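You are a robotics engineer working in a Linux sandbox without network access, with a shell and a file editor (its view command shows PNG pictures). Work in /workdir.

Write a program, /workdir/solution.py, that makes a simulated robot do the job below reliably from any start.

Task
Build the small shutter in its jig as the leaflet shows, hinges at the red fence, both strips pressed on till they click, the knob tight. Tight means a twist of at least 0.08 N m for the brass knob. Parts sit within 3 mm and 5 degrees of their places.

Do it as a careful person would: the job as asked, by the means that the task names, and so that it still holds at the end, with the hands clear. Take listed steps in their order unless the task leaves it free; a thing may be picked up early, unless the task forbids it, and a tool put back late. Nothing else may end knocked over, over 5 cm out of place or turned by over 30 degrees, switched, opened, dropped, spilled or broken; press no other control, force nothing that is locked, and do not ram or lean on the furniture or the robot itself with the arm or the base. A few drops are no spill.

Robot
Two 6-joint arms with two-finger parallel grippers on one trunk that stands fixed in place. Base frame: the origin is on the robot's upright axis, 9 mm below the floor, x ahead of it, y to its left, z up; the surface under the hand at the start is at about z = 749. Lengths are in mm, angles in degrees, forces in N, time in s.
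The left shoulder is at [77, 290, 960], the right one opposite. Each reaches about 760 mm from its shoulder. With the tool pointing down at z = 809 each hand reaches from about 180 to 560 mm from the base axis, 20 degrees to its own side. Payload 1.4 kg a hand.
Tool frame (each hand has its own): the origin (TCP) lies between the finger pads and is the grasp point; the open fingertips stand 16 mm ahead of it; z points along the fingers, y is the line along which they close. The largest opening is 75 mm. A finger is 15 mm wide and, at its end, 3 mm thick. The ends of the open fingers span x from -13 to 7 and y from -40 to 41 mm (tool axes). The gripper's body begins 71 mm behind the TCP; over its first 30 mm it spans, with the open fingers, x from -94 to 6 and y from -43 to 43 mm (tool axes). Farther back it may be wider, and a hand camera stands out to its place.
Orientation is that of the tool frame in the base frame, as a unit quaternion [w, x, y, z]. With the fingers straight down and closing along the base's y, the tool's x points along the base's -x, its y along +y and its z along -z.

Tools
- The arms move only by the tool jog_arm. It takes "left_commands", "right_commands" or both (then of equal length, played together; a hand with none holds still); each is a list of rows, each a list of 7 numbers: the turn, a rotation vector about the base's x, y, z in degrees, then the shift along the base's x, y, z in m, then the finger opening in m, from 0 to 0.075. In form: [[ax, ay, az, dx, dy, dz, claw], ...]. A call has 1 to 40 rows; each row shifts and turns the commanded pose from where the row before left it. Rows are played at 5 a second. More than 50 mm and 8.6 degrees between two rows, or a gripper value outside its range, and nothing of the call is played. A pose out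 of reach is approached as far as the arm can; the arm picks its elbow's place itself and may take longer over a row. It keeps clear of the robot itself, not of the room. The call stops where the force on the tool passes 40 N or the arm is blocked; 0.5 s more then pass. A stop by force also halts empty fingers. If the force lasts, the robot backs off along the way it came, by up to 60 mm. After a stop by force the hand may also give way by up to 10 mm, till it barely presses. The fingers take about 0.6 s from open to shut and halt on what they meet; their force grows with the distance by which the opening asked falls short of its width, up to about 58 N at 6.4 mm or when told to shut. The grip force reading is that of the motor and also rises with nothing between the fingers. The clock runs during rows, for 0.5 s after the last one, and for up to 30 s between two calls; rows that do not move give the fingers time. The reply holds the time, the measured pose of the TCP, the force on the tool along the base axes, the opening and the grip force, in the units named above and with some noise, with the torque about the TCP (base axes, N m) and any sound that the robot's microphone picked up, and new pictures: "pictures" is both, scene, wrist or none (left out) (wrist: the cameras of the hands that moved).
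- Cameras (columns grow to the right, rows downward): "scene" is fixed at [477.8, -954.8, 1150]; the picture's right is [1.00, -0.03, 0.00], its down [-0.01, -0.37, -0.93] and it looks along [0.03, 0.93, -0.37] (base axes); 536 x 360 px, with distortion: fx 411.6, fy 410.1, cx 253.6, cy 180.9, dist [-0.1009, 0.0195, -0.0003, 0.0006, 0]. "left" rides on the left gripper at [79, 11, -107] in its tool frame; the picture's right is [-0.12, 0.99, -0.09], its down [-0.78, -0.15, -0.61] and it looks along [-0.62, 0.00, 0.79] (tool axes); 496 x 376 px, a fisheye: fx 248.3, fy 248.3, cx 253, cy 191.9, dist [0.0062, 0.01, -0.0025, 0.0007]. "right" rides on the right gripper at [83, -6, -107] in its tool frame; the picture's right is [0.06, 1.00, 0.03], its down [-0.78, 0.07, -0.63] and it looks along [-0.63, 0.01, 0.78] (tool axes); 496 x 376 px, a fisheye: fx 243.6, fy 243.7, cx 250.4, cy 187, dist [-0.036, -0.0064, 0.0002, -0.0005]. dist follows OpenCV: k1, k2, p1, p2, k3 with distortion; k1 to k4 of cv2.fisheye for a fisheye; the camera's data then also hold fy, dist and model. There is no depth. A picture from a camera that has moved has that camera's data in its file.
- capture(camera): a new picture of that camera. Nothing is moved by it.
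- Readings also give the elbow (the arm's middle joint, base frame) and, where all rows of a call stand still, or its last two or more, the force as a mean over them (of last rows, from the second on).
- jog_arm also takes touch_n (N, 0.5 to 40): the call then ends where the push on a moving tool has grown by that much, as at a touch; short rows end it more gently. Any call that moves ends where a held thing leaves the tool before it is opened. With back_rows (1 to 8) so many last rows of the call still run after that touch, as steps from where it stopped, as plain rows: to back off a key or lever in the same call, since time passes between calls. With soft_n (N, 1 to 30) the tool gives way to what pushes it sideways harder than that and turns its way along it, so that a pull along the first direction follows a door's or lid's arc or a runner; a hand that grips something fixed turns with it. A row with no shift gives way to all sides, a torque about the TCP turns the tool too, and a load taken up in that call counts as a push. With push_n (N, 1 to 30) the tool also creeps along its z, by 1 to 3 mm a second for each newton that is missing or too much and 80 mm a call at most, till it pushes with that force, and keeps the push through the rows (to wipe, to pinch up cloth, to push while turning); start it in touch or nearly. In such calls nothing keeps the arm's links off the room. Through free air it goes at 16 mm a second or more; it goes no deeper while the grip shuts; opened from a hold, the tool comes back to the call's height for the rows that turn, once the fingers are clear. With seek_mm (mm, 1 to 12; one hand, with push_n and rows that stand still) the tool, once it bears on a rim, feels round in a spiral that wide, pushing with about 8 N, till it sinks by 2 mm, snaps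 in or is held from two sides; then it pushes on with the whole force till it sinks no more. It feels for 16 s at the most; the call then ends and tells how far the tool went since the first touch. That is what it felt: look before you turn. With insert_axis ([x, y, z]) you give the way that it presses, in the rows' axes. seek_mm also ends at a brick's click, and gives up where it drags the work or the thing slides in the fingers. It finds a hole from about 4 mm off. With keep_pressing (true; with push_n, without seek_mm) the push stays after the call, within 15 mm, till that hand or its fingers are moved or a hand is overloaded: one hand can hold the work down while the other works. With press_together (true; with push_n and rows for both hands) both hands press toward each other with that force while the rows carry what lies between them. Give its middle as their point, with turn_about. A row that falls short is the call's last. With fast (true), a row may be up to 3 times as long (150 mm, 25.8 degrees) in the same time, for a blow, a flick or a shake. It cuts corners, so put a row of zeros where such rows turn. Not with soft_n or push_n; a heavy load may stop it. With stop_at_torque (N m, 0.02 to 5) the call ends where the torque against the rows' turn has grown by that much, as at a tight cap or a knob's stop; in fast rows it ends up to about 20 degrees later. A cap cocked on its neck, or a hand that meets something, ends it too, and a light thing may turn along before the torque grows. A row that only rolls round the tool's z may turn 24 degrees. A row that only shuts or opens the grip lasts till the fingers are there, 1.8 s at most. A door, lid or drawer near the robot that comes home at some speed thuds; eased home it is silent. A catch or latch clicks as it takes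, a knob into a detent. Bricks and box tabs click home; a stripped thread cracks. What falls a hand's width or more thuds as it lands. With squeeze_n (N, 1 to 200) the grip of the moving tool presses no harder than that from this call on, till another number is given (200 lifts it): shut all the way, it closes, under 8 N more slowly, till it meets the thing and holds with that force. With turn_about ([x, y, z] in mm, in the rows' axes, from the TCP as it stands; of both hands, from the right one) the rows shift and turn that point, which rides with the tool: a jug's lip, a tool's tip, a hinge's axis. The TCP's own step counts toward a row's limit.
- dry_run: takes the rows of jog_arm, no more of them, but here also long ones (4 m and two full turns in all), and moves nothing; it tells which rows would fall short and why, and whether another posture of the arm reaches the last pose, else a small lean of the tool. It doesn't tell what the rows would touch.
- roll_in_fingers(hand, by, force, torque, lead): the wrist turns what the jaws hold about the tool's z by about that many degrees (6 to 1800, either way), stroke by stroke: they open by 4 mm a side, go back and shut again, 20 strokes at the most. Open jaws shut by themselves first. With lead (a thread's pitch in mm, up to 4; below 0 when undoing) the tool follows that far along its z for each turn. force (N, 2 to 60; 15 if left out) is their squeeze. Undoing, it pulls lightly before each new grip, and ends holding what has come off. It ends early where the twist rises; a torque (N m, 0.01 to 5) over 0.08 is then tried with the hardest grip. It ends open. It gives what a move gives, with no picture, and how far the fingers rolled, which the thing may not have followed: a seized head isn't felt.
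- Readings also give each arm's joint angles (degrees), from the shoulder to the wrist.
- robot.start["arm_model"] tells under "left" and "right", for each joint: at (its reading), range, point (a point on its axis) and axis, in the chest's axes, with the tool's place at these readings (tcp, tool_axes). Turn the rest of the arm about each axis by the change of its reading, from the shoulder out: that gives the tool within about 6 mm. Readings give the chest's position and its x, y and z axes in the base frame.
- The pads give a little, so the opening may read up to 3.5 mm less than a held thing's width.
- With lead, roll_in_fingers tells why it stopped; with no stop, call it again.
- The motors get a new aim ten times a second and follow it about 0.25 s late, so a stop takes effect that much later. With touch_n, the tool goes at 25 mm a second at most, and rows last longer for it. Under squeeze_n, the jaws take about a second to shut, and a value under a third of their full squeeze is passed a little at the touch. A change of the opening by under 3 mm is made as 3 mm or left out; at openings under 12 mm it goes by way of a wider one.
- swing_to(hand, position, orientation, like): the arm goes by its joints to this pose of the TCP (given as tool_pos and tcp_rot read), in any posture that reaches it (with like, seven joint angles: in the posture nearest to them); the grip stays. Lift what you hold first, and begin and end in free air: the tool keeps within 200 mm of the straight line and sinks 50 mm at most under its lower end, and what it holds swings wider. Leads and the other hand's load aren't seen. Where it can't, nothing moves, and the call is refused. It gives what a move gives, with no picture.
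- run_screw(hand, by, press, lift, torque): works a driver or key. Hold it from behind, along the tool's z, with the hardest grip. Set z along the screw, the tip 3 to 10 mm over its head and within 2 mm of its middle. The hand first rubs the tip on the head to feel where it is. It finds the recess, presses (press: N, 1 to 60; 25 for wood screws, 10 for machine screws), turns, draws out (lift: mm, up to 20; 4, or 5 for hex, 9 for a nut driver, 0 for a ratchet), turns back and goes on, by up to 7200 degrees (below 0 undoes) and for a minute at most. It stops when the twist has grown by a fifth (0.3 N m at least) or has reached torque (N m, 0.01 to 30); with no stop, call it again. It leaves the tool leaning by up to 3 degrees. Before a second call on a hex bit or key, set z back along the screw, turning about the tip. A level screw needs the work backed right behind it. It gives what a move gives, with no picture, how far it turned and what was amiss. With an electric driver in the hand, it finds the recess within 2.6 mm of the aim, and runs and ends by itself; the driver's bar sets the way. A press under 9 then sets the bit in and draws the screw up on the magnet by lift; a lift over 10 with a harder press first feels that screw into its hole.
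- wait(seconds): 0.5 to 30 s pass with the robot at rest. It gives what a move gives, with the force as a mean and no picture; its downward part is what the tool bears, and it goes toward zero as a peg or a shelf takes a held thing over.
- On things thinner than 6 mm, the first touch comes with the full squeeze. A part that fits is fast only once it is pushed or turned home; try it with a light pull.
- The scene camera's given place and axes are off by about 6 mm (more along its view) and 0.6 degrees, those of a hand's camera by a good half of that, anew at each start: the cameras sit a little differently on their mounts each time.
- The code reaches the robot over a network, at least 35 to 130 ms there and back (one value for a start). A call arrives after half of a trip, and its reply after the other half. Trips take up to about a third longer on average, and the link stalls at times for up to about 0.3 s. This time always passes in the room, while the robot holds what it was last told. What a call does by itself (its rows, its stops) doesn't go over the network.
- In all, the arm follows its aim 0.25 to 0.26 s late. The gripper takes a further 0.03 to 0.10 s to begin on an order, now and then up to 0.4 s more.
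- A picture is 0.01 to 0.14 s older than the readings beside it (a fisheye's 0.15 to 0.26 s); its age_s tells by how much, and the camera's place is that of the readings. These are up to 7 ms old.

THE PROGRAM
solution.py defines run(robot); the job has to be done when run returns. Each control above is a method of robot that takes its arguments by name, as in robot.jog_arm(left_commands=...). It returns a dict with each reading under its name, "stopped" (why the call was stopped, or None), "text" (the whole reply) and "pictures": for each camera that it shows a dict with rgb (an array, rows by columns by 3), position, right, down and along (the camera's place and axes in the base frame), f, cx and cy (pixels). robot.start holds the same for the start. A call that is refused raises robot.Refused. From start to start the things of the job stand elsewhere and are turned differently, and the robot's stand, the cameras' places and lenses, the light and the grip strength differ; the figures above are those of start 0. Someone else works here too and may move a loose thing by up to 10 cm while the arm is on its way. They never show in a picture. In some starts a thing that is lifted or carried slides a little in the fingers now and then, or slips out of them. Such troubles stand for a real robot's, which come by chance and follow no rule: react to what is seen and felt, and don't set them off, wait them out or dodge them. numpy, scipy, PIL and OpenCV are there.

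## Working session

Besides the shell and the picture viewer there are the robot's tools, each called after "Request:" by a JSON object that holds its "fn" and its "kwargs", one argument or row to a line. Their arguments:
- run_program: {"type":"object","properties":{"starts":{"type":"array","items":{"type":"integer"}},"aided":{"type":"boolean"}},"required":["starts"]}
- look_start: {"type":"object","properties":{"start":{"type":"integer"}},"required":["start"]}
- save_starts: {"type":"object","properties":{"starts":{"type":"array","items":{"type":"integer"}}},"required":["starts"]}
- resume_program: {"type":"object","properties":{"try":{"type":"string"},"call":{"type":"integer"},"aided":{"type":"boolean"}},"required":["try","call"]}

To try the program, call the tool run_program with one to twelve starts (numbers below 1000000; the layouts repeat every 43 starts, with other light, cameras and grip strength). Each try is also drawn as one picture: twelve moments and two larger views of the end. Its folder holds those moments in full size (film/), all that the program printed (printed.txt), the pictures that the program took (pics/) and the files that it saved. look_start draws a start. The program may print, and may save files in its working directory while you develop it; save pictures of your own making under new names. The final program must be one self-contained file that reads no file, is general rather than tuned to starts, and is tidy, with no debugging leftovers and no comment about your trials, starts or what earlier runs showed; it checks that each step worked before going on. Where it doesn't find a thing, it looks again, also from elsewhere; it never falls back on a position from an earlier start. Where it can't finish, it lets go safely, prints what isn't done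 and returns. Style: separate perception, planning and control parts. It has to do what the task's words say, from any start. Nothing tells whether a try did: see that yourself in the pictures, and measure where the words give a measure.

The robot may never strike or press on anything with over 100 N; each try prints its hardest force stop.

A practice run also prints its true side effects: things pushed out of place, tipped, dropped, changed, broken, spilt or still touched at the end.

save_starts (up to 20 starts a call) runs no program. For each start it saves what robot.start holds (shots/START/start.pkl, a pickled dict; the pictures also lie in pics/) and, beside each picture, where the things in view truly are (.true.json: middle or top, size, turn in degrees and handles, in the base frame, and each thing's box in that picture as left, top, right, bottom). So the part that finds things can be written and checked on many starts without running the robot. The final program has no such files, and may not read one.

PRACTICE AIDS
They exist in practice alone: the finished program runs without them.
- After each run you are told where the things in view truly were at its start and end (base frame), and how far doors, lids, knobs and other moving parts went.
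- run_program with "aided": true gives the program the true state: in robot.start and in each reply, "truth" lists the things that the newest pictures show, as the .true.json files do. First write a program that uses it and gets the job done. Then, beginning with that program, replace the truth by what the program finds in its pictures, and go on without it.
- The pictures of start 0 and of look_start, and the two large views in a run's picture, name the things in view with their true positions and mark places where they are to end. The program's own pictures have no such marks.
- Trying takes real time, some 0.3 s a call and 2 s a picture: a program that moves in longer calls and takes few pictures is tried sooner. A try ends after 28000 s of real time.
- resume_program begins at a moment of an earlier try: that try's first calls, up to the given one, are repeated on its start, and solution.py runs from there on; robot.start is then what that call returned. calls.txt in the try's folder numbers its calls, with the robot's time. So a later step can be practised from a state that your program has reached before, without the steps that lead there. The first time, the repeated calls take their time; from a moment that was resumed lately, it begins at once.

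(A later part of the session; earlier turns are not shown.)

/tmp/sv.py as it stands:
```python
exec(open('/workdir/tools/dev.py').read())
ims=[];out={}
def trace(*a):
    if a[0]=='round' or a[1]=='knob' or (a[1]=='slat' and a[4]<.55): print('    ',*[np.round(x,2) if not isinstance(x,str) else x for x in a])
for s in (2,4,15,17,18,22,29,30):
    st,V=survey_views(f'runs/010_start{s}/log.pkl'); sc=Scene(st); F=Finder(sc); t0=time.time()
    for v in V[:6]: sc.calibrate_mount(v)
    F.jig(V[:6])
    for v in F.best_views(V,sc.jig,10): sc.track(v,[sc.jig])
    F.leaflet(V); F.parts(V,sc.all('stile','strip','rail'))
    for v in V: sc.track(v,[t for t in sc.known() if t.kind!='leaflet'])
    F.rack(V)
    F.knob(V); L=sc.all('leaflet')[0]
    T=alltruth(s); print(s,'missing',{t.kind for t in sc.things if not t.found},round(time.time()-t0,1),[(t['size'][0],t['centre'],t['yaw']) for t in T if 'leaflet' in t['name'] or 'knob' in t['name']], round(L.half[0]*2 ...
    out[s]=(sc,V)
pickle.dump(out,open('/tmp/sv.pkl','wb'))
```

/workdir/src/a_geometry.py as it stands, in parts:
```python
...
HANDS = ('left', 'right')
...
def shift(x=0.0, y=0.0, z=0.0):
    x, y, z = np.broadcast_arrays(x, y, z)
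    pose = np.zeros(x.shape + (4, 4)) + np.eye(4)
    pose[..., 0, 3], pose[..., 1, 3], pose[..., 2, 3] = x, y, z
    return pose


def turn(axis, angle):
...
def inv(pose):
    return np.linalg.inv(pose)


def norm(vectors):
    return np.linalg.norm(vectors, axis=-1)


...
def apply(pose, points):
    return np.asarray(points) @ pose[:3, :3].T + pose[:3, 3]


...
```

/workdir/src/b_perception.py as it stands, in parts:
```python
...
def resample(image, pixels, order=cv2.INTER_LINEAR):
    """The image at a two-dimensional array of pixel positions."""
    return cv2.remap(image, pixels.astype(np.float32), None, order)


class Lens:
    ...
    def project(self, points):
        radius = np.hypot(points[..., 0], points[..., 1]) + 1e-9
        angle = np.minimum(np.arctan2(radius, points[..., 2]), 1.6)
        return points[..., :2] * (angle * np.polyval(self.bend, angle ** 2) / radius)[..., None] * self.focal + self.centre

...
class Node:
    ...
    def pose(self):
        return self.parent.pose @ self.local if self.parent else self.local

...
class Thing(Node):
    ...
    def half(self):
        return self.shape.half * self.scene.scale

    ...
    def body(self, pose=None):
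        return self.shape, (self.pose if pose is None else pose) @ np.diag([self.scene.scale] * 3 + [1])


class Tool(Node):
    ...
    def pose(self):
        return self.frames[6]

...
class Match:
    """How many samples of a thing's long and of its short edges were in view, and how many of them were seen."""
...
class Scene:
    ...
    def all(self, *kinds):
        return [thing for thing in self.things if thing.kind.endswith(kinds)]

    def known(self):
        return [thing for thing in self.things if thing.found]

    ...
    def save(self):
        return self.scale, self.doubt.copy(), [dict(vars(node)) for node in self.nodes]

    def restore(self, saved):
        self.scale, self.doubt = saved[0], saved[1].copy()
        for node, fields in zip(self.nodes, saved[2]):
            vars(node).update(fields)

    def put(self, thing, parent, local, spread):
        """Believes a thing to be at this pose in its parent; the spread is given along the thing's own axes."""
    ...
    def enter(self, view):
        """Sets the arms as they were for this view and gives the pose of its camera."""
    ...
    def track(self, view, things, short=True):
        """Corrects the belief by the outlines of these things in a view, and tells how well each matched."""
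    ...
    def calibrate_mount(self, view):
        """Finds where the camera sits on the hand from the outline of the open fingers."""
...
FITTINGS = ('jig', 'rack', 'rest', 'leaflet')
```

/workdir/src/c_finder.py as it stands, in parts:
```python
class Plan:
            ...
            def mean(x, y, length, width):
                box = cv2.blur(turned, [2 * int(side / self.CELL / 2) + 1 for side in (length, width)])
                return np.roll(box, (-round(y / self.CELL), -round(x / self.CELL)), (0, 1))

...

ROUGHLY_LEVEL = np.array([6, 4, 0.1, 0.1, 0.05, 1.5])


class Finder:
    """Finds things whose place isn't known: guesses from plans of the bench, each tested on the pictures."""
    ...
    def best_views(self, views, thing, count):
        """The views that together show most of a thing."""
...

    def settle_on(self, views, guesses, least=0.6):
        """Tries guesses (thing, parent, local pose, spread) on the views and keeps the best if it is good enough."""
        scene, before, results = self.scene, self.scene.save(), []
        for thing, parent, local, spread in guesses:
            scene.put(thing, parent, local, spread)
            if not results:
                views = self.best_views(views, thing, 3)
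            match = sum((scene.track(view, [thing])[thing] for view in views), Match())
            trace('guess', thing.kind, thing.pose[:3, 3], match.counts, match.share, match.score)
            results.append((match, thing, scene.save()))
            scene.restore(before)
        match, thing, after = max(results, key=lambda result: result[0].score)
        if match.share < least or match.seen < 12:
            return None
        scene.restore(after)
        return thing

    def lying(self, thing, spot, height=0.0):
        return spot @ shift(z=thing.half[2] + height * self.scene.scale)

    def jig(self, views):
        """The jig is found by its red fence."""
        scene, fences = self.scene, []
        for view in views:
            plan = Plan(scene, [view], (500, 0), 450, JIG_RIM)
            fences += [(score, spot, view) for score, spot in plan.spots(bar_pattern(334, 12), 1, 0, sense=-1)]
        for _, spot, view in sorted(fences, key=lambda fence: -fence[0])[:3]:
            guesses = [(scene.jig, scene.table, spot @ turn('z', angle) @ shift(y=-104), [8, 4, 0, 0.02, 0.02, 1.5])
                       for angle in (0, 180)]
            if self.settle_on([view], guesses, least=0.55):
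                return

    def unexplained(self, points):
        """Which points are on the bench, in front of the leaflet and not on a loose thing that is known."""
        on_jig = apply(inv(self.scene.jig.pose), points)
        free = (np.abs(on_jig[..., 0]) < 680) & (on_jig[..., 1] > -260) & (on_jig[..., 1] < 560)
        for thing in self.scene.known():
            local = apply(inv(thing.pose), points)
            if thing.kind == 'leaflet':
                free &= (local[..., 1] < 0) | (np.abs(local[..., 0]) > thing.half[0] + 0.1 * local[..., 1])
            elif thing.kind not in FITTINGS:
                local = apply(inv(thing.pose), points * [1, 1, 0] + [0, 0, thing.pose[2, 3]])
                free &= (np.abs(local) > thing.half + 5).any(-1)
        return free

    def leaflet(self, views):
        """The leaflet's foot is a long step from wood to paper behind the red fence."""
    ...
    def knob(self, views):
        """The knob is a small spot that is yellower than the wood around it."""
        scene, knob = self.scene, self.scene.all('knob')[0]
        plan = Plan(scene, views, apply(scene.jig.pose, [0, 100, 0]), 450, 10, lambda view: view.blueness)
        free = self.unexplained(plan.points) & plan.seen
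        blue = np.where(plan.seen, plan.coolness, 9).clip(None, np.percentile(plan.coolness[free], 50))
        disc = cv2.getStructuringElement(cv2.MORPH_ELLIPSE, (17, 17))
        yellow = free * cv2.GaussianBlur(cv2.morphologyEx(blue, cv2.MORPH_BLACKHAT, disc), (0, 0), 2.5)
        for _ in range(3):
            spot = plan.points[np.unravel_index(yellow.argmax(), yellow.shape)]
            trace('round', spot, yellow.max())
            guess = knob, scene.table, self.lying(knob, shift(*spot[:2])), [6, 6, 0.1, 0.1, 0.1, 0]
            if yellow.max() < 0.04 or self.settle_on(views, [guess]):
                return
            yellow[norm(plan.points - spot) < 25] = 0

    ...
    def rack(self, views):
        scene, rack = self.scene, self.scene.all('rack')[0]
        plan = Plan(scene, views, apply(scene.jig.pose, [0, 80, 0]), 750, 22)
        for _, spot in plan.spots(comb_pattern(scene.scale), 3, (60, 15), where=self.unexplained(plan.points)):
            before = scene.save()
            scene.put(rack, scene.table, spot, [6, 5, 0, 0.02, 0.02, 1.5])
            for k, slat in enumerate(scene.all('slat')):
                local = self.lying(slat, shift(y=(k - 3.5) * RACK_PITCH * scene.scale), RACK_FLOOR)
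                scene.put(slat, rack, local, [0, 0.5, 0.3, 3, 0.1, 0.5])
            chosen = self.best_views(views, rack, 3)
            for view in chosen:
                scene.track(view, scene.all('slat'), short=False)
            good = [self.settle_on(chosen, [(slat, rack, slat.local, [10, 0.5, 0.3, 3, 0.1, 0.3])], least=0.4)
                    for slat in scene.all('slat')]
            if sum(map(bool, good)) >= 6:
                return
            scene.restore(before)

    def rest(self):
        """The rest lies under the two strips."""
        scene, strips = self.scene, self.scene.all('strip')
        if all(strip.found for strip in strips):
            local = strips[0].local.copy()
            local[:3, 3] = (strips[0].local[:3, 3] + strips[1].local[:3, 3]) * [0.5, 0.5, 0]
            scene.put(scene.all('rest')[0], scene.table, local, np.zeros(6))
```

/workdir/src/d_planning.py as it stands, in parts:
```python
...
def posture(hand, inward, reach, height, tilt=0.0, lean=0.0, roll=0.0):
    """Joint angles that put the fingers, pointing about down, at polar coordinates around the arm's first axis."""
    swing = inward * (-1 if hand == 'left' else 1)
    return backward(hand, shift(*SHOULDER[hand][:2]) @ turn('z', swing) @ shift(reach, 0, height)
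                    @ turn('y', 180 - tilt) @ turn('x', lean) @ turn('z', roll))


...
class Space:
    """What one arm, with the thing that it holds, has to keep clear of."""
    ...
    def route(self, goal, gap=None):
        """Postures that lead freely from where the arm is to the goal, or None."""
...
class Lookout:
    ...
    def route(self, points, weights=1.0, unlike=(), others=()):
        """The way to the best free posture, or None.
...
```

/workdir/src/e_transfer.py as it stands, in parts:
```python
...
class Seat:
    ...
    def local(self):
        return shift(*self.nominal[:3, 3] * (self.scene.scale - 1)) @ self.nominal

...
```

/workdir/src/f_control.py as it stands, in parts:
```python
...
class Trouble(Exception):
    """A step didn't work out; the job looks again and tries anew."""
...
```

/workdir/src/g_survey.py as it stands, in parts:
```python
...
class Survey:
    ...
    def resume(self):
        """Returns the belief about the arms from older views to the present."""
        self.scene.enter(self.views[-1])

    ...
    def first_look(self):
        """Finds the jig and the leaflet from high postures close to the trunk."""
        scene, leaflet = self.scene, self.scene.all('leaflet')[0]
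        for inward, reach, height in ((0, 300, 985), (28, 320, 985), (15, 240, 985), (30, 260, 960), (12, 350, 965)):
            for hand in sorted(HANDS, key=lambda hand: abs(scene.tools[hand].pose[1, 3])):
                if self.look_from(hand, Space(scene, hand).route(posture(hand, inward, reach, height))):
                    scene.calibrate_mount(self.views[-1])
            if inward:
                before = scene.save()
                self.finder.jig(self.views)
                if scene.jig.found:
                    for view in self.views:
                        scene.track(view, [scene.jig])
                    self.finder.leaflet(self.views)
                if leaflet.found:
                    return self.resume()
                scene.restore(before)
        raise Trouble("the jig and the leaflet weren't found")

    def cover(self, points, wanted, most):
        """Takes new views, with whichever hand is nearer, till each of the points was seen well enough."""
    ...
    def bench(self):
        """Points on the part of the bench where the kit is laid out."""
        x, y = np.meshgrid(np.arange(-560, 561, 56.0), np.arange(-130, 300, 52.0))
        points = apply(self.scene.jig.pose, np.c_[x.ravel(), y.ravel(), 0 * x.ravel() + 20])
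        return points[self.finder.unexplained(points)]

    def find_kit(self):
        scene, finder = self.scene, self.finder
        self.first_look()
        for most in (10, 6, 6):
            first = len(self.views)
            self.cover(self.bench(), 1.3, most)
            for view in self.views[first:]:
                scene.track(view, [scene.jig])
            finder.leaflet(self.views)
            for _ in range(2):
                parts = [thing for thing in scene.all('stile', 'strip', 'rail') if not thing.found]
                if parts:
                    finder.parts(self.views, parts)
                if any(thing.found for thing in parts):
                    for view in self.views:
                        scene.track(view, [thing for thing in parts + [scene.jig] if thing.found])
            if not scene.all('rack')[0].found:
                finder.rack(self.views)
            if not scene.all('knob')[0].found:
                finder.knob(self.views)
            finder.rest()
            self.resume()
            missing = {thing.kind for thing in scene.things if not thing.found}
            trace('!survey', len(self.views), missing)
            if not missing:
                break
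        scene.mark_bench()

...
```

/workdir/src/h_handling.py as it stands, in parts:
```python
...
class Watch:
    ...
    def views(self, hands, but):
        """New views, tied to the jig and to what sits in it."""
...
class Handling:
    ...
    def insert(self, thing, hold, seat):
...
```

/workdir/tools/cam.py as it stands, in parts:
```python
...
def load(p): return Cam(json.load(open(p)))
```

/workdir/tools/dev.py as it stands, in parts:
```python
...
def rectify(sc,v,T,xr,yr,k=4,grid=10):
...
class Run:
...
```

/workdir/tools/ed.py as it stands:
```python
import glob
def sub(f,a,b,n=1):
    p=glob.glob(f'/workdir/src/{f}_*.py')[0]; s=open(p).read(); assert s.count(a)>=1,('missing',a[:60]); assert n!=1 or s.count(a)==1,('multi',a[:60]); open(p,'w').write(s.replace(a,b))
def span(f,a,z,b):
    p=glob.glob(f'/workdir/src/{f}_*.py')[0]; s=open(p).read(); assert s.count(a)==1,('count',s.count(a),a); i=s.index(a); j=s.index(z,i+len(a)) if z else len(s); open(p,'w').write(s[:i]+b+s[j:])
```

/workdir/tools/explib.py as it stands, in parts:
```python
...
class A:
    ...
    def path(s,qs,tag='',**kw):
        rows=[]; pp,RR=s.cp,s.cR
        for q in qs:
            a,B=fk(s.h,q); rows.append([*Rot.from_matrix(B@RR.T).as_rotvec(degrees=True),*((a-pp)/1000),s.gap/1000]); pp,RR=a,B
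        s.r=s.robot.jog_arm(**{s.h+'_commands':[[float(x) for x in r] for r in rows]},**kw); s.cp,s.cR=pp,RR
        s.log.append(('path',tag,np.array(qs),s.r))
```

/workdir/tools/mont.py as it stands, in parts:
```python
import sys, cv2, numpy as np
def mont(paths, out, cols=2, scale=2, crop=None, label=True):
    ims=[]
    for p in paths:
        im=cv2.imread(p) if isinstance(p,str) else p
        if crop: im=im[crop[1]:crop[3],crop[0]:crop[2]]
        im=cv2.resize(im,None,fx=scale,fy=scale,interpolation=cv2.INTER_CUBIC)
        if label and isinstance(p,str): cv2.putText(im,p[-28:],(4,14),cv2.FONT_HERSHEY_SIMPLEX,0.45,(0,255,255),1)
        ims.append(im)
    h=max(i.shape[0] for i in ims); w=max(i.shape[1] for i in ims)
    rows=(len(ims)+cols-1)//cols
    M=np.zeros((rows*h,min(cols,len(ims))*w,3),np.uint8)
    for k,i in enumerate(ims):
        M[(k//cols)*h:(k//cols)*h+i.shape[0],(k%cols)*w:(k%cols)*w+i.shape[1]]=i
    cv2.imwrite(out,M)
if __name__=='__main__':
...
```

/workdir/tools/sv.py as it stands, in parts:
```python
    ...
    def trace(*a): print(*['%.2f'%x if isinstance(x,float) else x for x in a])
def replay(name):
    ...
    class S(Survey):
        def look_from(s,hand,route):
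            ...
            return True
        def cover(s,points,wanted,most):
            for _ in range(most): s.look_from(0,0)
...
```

View /workdir/view/o.png

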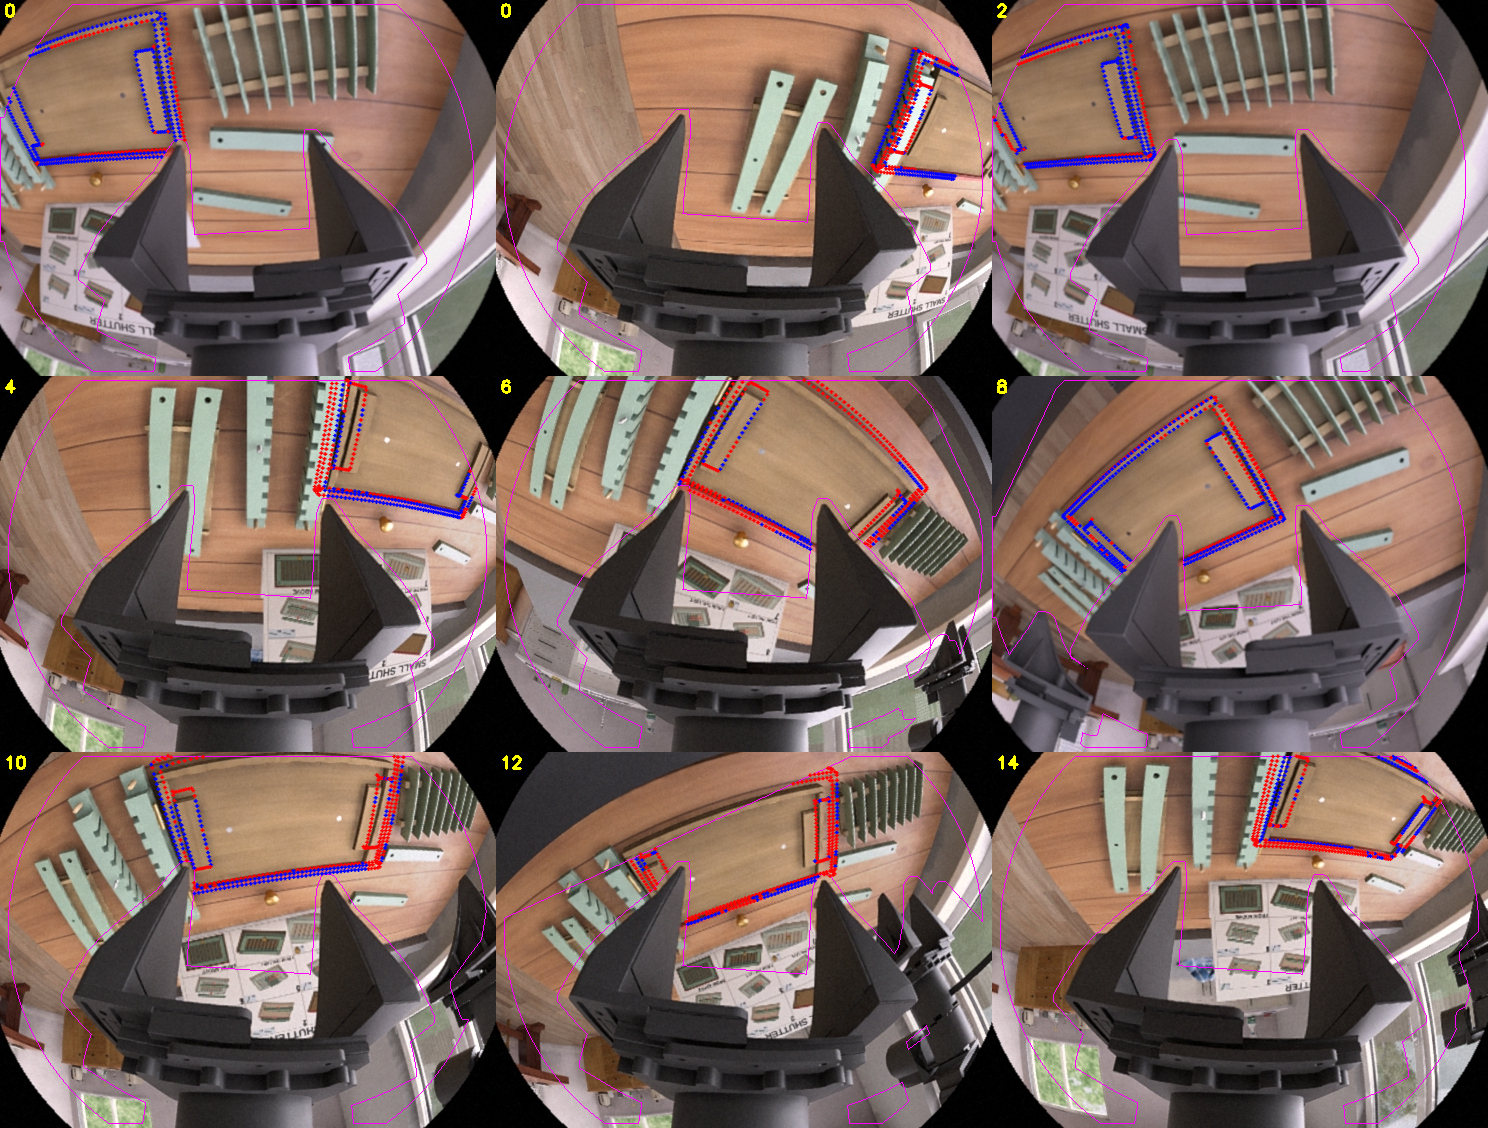

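```bash
cd /workdir && python3 - <<'E'
import sys; sys.path.insert(0,'tools')
from ed import *
sub('c',"    def unexplained(self, points):",'''    def refit(self, views, first_doubt, orders):
        """Fits the arms' errors and all known things anew. A false match misleads later ones, so orders are compared."""
        scene, results = self.scene, []
        scene.doubt = first_doubt.copy()
        for thing in scene.known():
            scene.put(thing, thing.parent, thing.local, FIRST_SPREAD.get(thing.kind, ROUGHLY_LEVEL))
        things, start = [thing for thing in scene.known() if thing.kind not in FITTINGS[1:]], scene.save()
        for _ in range(orders):
            scene.restore(start)
            score = 0
            for view in scene.random.permutation(views):
                before, match = scene.save(), sum(scene.track(view, things).values(), Match())
                score += match.score
                if match.share < 0.6:
                    scene.restore(before)
            results.append((score, scene.save()))
        trace('refit', [round(result[0]) for result in results])
        scene.restore(max(results, key=lambda result: result[0])[1])

    def unexplained(self, points):''')
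sub('c',"ROUGHLY_LEVEL = np.array([6, 4, 0.1, 0.1, 0.05, 1.5])\n","""ROUGHLY_LEVEL = np.array([6, 4, 0.1, 0.1, 0.05, 1.5])
FIRST_SPREAD = {'jig': [8, 4, 0, 0.02, 0.02, 1.5], 'rack': [6, 5, 0, 0.02, 0.02, 1.5], 'slat': [3, 0.5, 0.3, 3, 0.1, 0.5],
                'knob': [6, 6, 0.1, 0.1, 0.1, 0], 'rest': np.zeros(6), 'leaflet': np.zeros(6)}
""")
sub('c',"shift(y=-104), [8, 4, 0, 0.02, 0.02, 1.5])","shift(y=-104), FIRST_SPREAD['jig'])")
sub('c',"shift(*spot[:2])), [6, 6, 0.1, 0.1, 0.1, 0]","shift(*spot[:2])), FIRST_SPREAD['knob']")
sub('c',"scene.put(rack, scene.table, spot, [6, 5, 0, 0.02, 0.02, 1.5])","scene.put(rack, scene.table, spot, FIRST_SPREAD['rack'])")
span('g',"        for inward, reach, height in ((0, 300","    def cover",'''        for inward, reach, height in ((0, 300, 985), (28, 320, 985), (15, 240, 985), (30, 260, 960), (12, 350, 965)):
            for hand in sorted(HANDS, key=lambda hand: abs(scene.tools[hand].pose[1, 3])):
                if self.look_from(hand, Space(scene, hand).route(posture(hand, inward, reach, height))):
                    scene.calibrate_mount(self.views[-1])
            if inward:
                before, first_doubt = scene.save(), scene.doubt.copy()
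                self.finder.jig(self.views)
                if scene.jig.found:
                    self.finder.refit(self.views, first_doubt, 6)
                    self.finder.leaflet(self.views)
                if leaflet.found:
                    self.resume()
                    return first_doubt
                scene.restore(before)
        raise Trouble("the jig and the leaflet weren't found")

''')
span('g',"        self.first_look()\n","            finder.rest()",'''        first_doubt = self.first_look()
        for most in (10, 6, 6):
            self.cover(self.bench(), 1.3, most)
            finder.refit(self.views, first_doubt, 4)
            finder.leaflet(self.views)
            for _ in range(2):
                parts = [thing for thing in scene.all('stile', 'strip', 'rail') if not thing.found]
                if parts:
                    finder.parts(self.views, parts)
                if any(thing.found for thing in parts):
                    finder.refit(self.views, first_doubt, 2)
            if not scene.all('rack')[0].found:
                finder.rack(self.views)
            if not scene.all('knob')[0].found:
                finder.knob(self.views)
''')
E
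(T=1 python3 tools/sv.py 026_start{0,1,2,3} 012_start16 >/tmp/a.txt & T=1 python3 tools/sv.py 026_start{4,5,6,7} > /tmp/b.txt; wait); cat /tmp/a.txt /tmp/b.txt | grep "refit\|^start\|round\|knob"
```

```text
refit [812, 818, 825, 822, 828, 823]
refit [1851, 1860, 1863, 1857]
refit [4850, 4837]
round [ 623.06 -163.17  760.77] 0.33538935
guess knob [ 612.65 -169.4   763.22] [ 0.    0.   70.   36.69] 0.52 5.19
round [ 648.06 -158.17  760.77] 0.09039586
guess knob [ 628.97 -160.62  763.07] [ 0.    0.   73.   57.02] 0.78 24.17
start0 16 11s err 1.5/3.0 dz 1.6 scale +0.003+-0.002 hin 89 stu 84 cro 78 two 95 thr 96 sla 78 kno 79 jig 81 [] []
refit [868, 876, 876, 877, 836, 865]
refit [1935, 1925, 1935, 1930]
refit [5461, 5440]
round [614.1   -1.02 746.95] 0.2775241
guess knob [616.26   1.1  750.34] [ 0.    0.   76.   56.96] 0.75 22.76
start1 16 12s err 1.0/2.5 dz 0.4 scale -0.000+-0.001 hin 84 stu 84 cro 87 two 97 thr 96 sla 75 kno 84 jig 84 [] []
refit [755, 735, 740, 739, 735, 757]
refit [1928, 1945, 1937, 1931]
refit [4830, 4832]
round [714.94 178.61 743.24] 0.27814302
guess knob [714.86 178.61 746.61] [ 0.    0.   68.   51.91] 0.76 21.31
start2 16 12s err 0.9/3.4 dz 2.5 scale -0.003+-0.001 hin 85 stu 81 cro 88 two 84 thr 85 sla 71 kno 78 jig 82 [] []
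refit [651, 673, 666, 668, 696, 798]
refit [1615, 1616, 1613, 1596]
refit [4749, 4784]
round [581.58 -77.88 742.67] 0.27864325
guess knob [576.16 -81.17 745.77] [ 0.    0.   70.   38.74] 0.55 7.24
round [219.08 279.62 742.67] 0.11293109
guess knob [218.15 276.92 745.75] [ 0.    0.   69.   25.86] 0.37 -5.19
round [416.58 309.62 742.67] 0.110245265
guess knob [427.43 311.75 745.87] [ 0.    0.   48.   22.25] 0.46 0.65
!survey 15 {'knob'}
refit [5316, 4693, 5376, 5372]
round [581.5  -77.93 743.07] 0.27900812
guess knob [576.62 -84.07 746.1 ] [ 0.    0.   70.   30.66] 0.44 -0.84
round [219.   279.57 743.07] 0.11398576
guess knob [219.39 276.48 746.14] [ 0.   0.  72.  22.9] 0.32 -9.50
round [416.5  309.57 743.07] 0.11163906
guess knob [426.69 310.06 746.27] [ 0.    0.   46.   30.14] 0.66 9.44
start3 15 16s err 51.6/385.8 dz 3.1 scale +0.001+-0.001 hin 83 stu 82 cro 90 two 96 thr 96 sla 68 kno 61 jig 81 [('knob', array([427., 310., 746.]))] []
refit [907, 813, 911, 918, 891, 880]
refit [1797, 1806, 1790, 1829]
refit [5060, 5085]
round [472.89 155.48 751.52] 0.3070636
guess knob [472.73 158.72 753.96] [ 0.    0.   66.   51.06] 0.77 21.36
start16 15 12s err 0.7/1.6 dz 3.3 scale -0.005+-0.001 hin 84 stu 87 cro 94 two 93 thr 95 sla 83 kno 76 jig 80 [] []
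refit [630, 636, 621, 627, 633, 504]
refit [1488, 1470, 1469, 1473]
refit [4478, 4463]
round [ 517.45 -250.66  751.6 ] 0.20589796
guess knob [ 507.86 -253.92  754.11] [ 0.   0.  68.  43.7] 0.64 13.10
start4 16 12s err 2.1/14.4 dz -0.3 scale -0.001+-0.002 hin 87 stu 76 cro 90 two 87 thr 89 sla 71 kno 53 jig 78 [('knob', array([ 508., -254.,  754.]))] []
refit [785, 790, 783, 785, 795, 782]
refit [1659, 1661, 1663, 1659]
refit [5015, 5010]
round [515.37 150.02 747.7 ] 0.34804422
guess knob [516.15 150.7  751.13] [ 0.    0.   55.   47.58] 0.87 22.83
start5 16 12s err 1.2/4.2 dz 1.9 scale -0.000+-0.001 hin 87 stu 85 cro 84 two 94 thr 90 sla 78 kno 77 jig 80 [] []
refit [586, 588, 588, 584, 552, 577]
refit [1363, 1365, 1353, 1349]
refit [4687, 4709]
round [544.29 -37.86 760.82] 0.3422541
guess knob [535.67 -48.03 763.76] [ 0.    0.   71.   47.43] 0.67 15.48
start6 16 12s err 3.0/18.3 dz 1.8 scale -0.002+-0.002 hin 83 stu 84 cro 90 two 94 thr 94 sla 73 kno 47 jig 76 [('knob', array([536., -48., 764.]))] []
refit [814, 825, 842, 823, 836, 814]
refit [1886, 1919, 1889, 1907]
refit [5523, 5506]
round [ 476.03 -186.47  751.15] 0.330261
guess knob [ 471.02 -181.71  754.19] [ 0.    0.   69.   57.66] 0.84 26.61
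start7 16 12s err 0.9/3.1 dz 2.2 scale -0.003+-0.002 hin 76 stu 89 cro 77 two 87 thr 89 sla 71 kno 73 jig 81 [] []
```

```bash
cd /workdir && rm -f view/o.png; cat > /tmp/k.py <<'E'
exec(open('tools/dev.py').read())
rows=[]
for s in (0,3,4,6,7):
    R=Run('026_start%d'%s); sc=pickle.load(open('data/scene_%d.pkl'%s,'rb'))['scene']; V=R.views(0,28); k=sc.all('knob')[0]
    if s==3: k.local[:2,3]=(585,-80)
    a=[];b=[]
    for v in Finder(sc).best_views(V,k,5):
        cam=sc.enter(v); p=sc.lenses[v.hand].project(apply(inv(cam),k.pose[:3,3]))
        a.append(cv2.resize(cv2.getRectSubPix(v.picture['rgb'][...,::-1].copy(),(48,48),tuple(p)),None,fx=3,fy=3,interpolation=cv2.INTER_CUBIC))
        g=cv2.getRectSubPix(v.blueness,(48,48),tuple(p)); g=((g-np.median(g))*300+170).clip(0,255).astype(np.uint8)
        a.append(cv2.resize(cv2.merge([g]*3),None,fx=3,fy=3))
    rows.append(np.hstack(a))
cv2.imwrite('view/o.png',np.vstack(rows))
E
python3 /tmp/k.py
```

```text
(no output)
```

View /workdir/view/o.png

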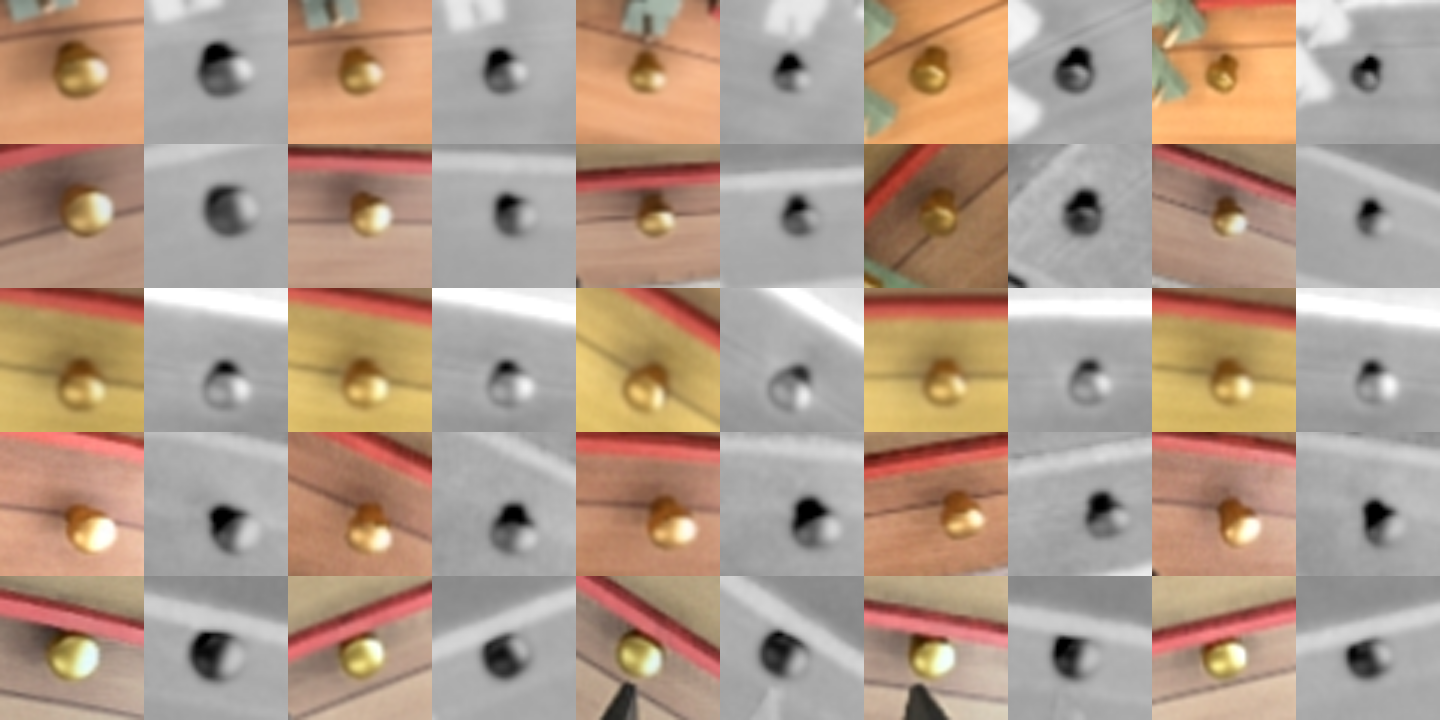

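```bash
cd /workdir && python3 - <<'E'
import sys; sys.path.insert(0,'tools')
from ed import *
span('c',"            guess = knob, scene.table","            yellow[norm",'''            around = spot + np.vstack([np.zeros(3), *[reach * turn('z', np.arange(0, 360, 40))[:, :3, 0] for reach in (7, 14)]])
            guesses = [(knob, scene.table, self.lying(knob, shift(*at[:2])), [2.5, 2.5, 0.1, 0.1, 0.1, 0]) for at in around]
            if yellow.max() < 0.13 or self.settle_on(views, guesses, count=5):
                return
''')
sub('c',"def settle_on(self, views, guesses, least=0.6):","def settle_on(self, views, guesses, least=0.6, count=3):")
sub('c',"views = self.best_views(views, thing, 3)","views = self.best_views(views, thing, count)")
sub('c',"'knob': [6, 6, 0.1","'knob': [2, 2, 0.1")
sub('c',"shift(*at[:2])), [2.5, 2.5, 0.1, 0.1, 0.1, 0])","shift(*at[:2])), FIRST_SPREAD['knob'])")
E
(python3 tools/sv.py 026_start{0,1,2,3} 012_start16 & python3 tools/sv.py 026_start{4,5,6,7}; wait)
```

```text
start4 16 13s err 0.7/2.1 dz -0.3 scale -0.001+-0.001 hin 87 stu 76 cro 90 two 87 thr 89 sla 71 kno 83 jig 78 [] []
start0 16 13s err 1.5/2.9 dz 1.6 scale +0.004+-0.002 hin 89 stu 83 cro 78 two 95 thr 96 sla 78 kno 82 jig 82 [] []
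start1 16 12s err 1.1/4.1 dz 0.2 scale -0.000+-0.001 hin 84 stu 84 cro 87 two 97 thr 95 sla 75 kno 84 jig 84 [] []
start5 16 13s err 1.4/3.6 dz 1.4 scale +0.000+-0.001 hin 87 stu 85 cro 84 two 94 thr 90 sla 79 kno 86 jig 80 [] []
start6 16 12s err 1.5/5.3 dz 1.3 scale -0.001+-0.002 hin 83 stu 84 cro 90 two 95 thr 94 sla 73 kno 76 jig 77 [] []
start2 16 13s err 1.0/4.7 dz 2.1 scale -0.003+-0.001 hin 85 stu 80 cro 88 two 83 thr 85 sla 72 kno 81 jig 82 [] []
start3 15 13s err 1.5/3.6 dz 2.2 scale +0.003+-0.001 hin 83 stu 82 cro 90 two 96 thr 96 sla 67 kno 82 jig 81 [] []
start7 16 14s err 0.9/3.0 dz 2.1 scale -0.003+-0.001 hin 76 stu 89 cro 77 two 87 thr 89 sla 71 kno 72 jig 81 [] []
start16 15 14s err 0.9/3.2 dz 3.5 scale -0.005+-0.001 hin 84 stu 87 cro 94 two 93 thr 95 sla 83 kno 71 jig 80 [] []
```

```bash
cd /workdir && rm -f view/o.png; cat > /tmp/k.py <<'E'
exec(open('tools/dev.py').read())
rows=[]
for s in (0,1,2,3,4,5,6,7):
    R=Run('026_start%d'%s); sc=pickle.load(open('data/scene_%d.pkl'%s,'rb'))['scene']; V=R.views(0,28 if s not in (3,7) else 26); a=[]; out=[]
    for t in sc.all('stile','strip'):
        vs=Finder(sc).best_views(V,t,4); f=[];g=[]
        for v in vs:
            cam=sc.enter(v)
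            def at(img,pts): 
                px=sc.lenses[v.hand].project(apply(inv(cam)@t.body()[1],pts)); return np.where(resample(v.clear,px,cv2.INTER_NEAREST)[...,None]>0,resample(img,px).reshape(*px.shape[:2],-1),np.nan)
            x,y=np.meshgrid(np.arange(-24,25,1.),np.arange(-3,3.1,1)); im=at(np.dstack([v.tones[...,:2],v.blueness]),np.dstack([x,y,0*x+t.shape.half[2]]))
            d=norm((im-np.median(im,(0,1)))*[1,2,0]); f.append(np.sqrt((d[:,19:30]**2).mean()))
            if 'stile' in t.kind:
                x,y=np.meshgrid(np.arange(-120,121,2.),np.array([17,18.5,20])*(1 if 'hin' in t.kind else -1)); b=at(v.blueness,np.dstack([x,y,0*x+27-14.9]))[...,0].mean(0); ax=np.abs(x[0])
                g.append(np.nanmedian(b[(ax<58)|(ax>107)])-np.nanmedian(b[(ax>66)&(ax<99)]))
        out.append('%s %s %s'%(t.kind[:3],np.round(f,2),np.round(g,2) if g else ''))
        if 'stile' in t.kind: a+=[rectify(sc,vs[0],t.pose@shift(z=t.half[2]),(-160,160),(-28,28),k=2.2,grid=1000)]
    print(s,*out); rows.append(np.hstack(a))
cv2.imwrite('view/o.png',np.vstack(rows))
E
python3 /tmp/k.py 2>/dev/null
```

```text
0 hin [0.01 0.   0.01 0.01] [ 0.   -0.02  0.1  -0.04] stu [0.18 0.16 0.1  0.1 ] [0.01 0.   0.01 0.  ] two [0.   0.01 0.01 0.01]  thr [ nan 0.25  nan 0.36] 
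1 hin [0.01 0.01 0.01 0.01] [0.06 0.19 0.16 0.17] stu [0.33 0.16 0.1  0.22] [-0.05  0.06 -0.    0.05] two [0.01  nan 0.02 0.01]  thr [0.52 0.44 0.53 0.27] 
2 hin [ nan 0.01 0.   0.01] [0.02 0.2  0.17 0.19] stu [0.15 0.12 0.1  0.07] [0.02 0.   0.01 0.  ] two [0.01 0.01 0.   0.01]  thr [0.29 0.24 0.19  nan] 
3 hin [0.01 0.01 0.01 0.01] [0.04 0.06 0.06 0.08] stu [0.25 0.17 0.19 0.17] [0.   0.   0.01 0.01] two [0.   0.   0.01 0.  ]  thr [0.57 0.26 0.35 0.24] 
4 hin [0.01 0.   0.01  nan] [0.18 0.05 0.16 0.16] stu [0.11 0.12 0.13 0.17] [-0.03 -0.02 -0.03 -0.  ] two [0.   0.01 0.01 0.  ]  thr [0.31 0.24 0.17 0.13] 
5 hin [0.   0.01 0.   0.  ] [0.08 0.04 0.05 0.05] stu [0.17 0.18 0.12 0.11] [-0.    0.02 -0.   -0.  ] two [0.01 0.   0.    nan]  thr [0.57 0.55 0.49 0.37] 
6 hin [0.01  nan 0.01 0.01] [0.03 0.18 0.11 0.03] stu [0.29 0.22 0.15 0.12] [ 0.    0.01 -0.    0.01] two [ nan 0.01 0.01 0.  ]  thr [0.39 0.34 0.38 0.31] 
7 hin [0.01 0.01 0.01 0.01] [0.14 0.11 0.14 0.16] stu [0.18 0.24 0.13 0.3 ] [0.   0.   0.   0.01] two [0.01 0.01 0.01 0.01]  thr [0.57 0.35 0.42 0.63] 
```

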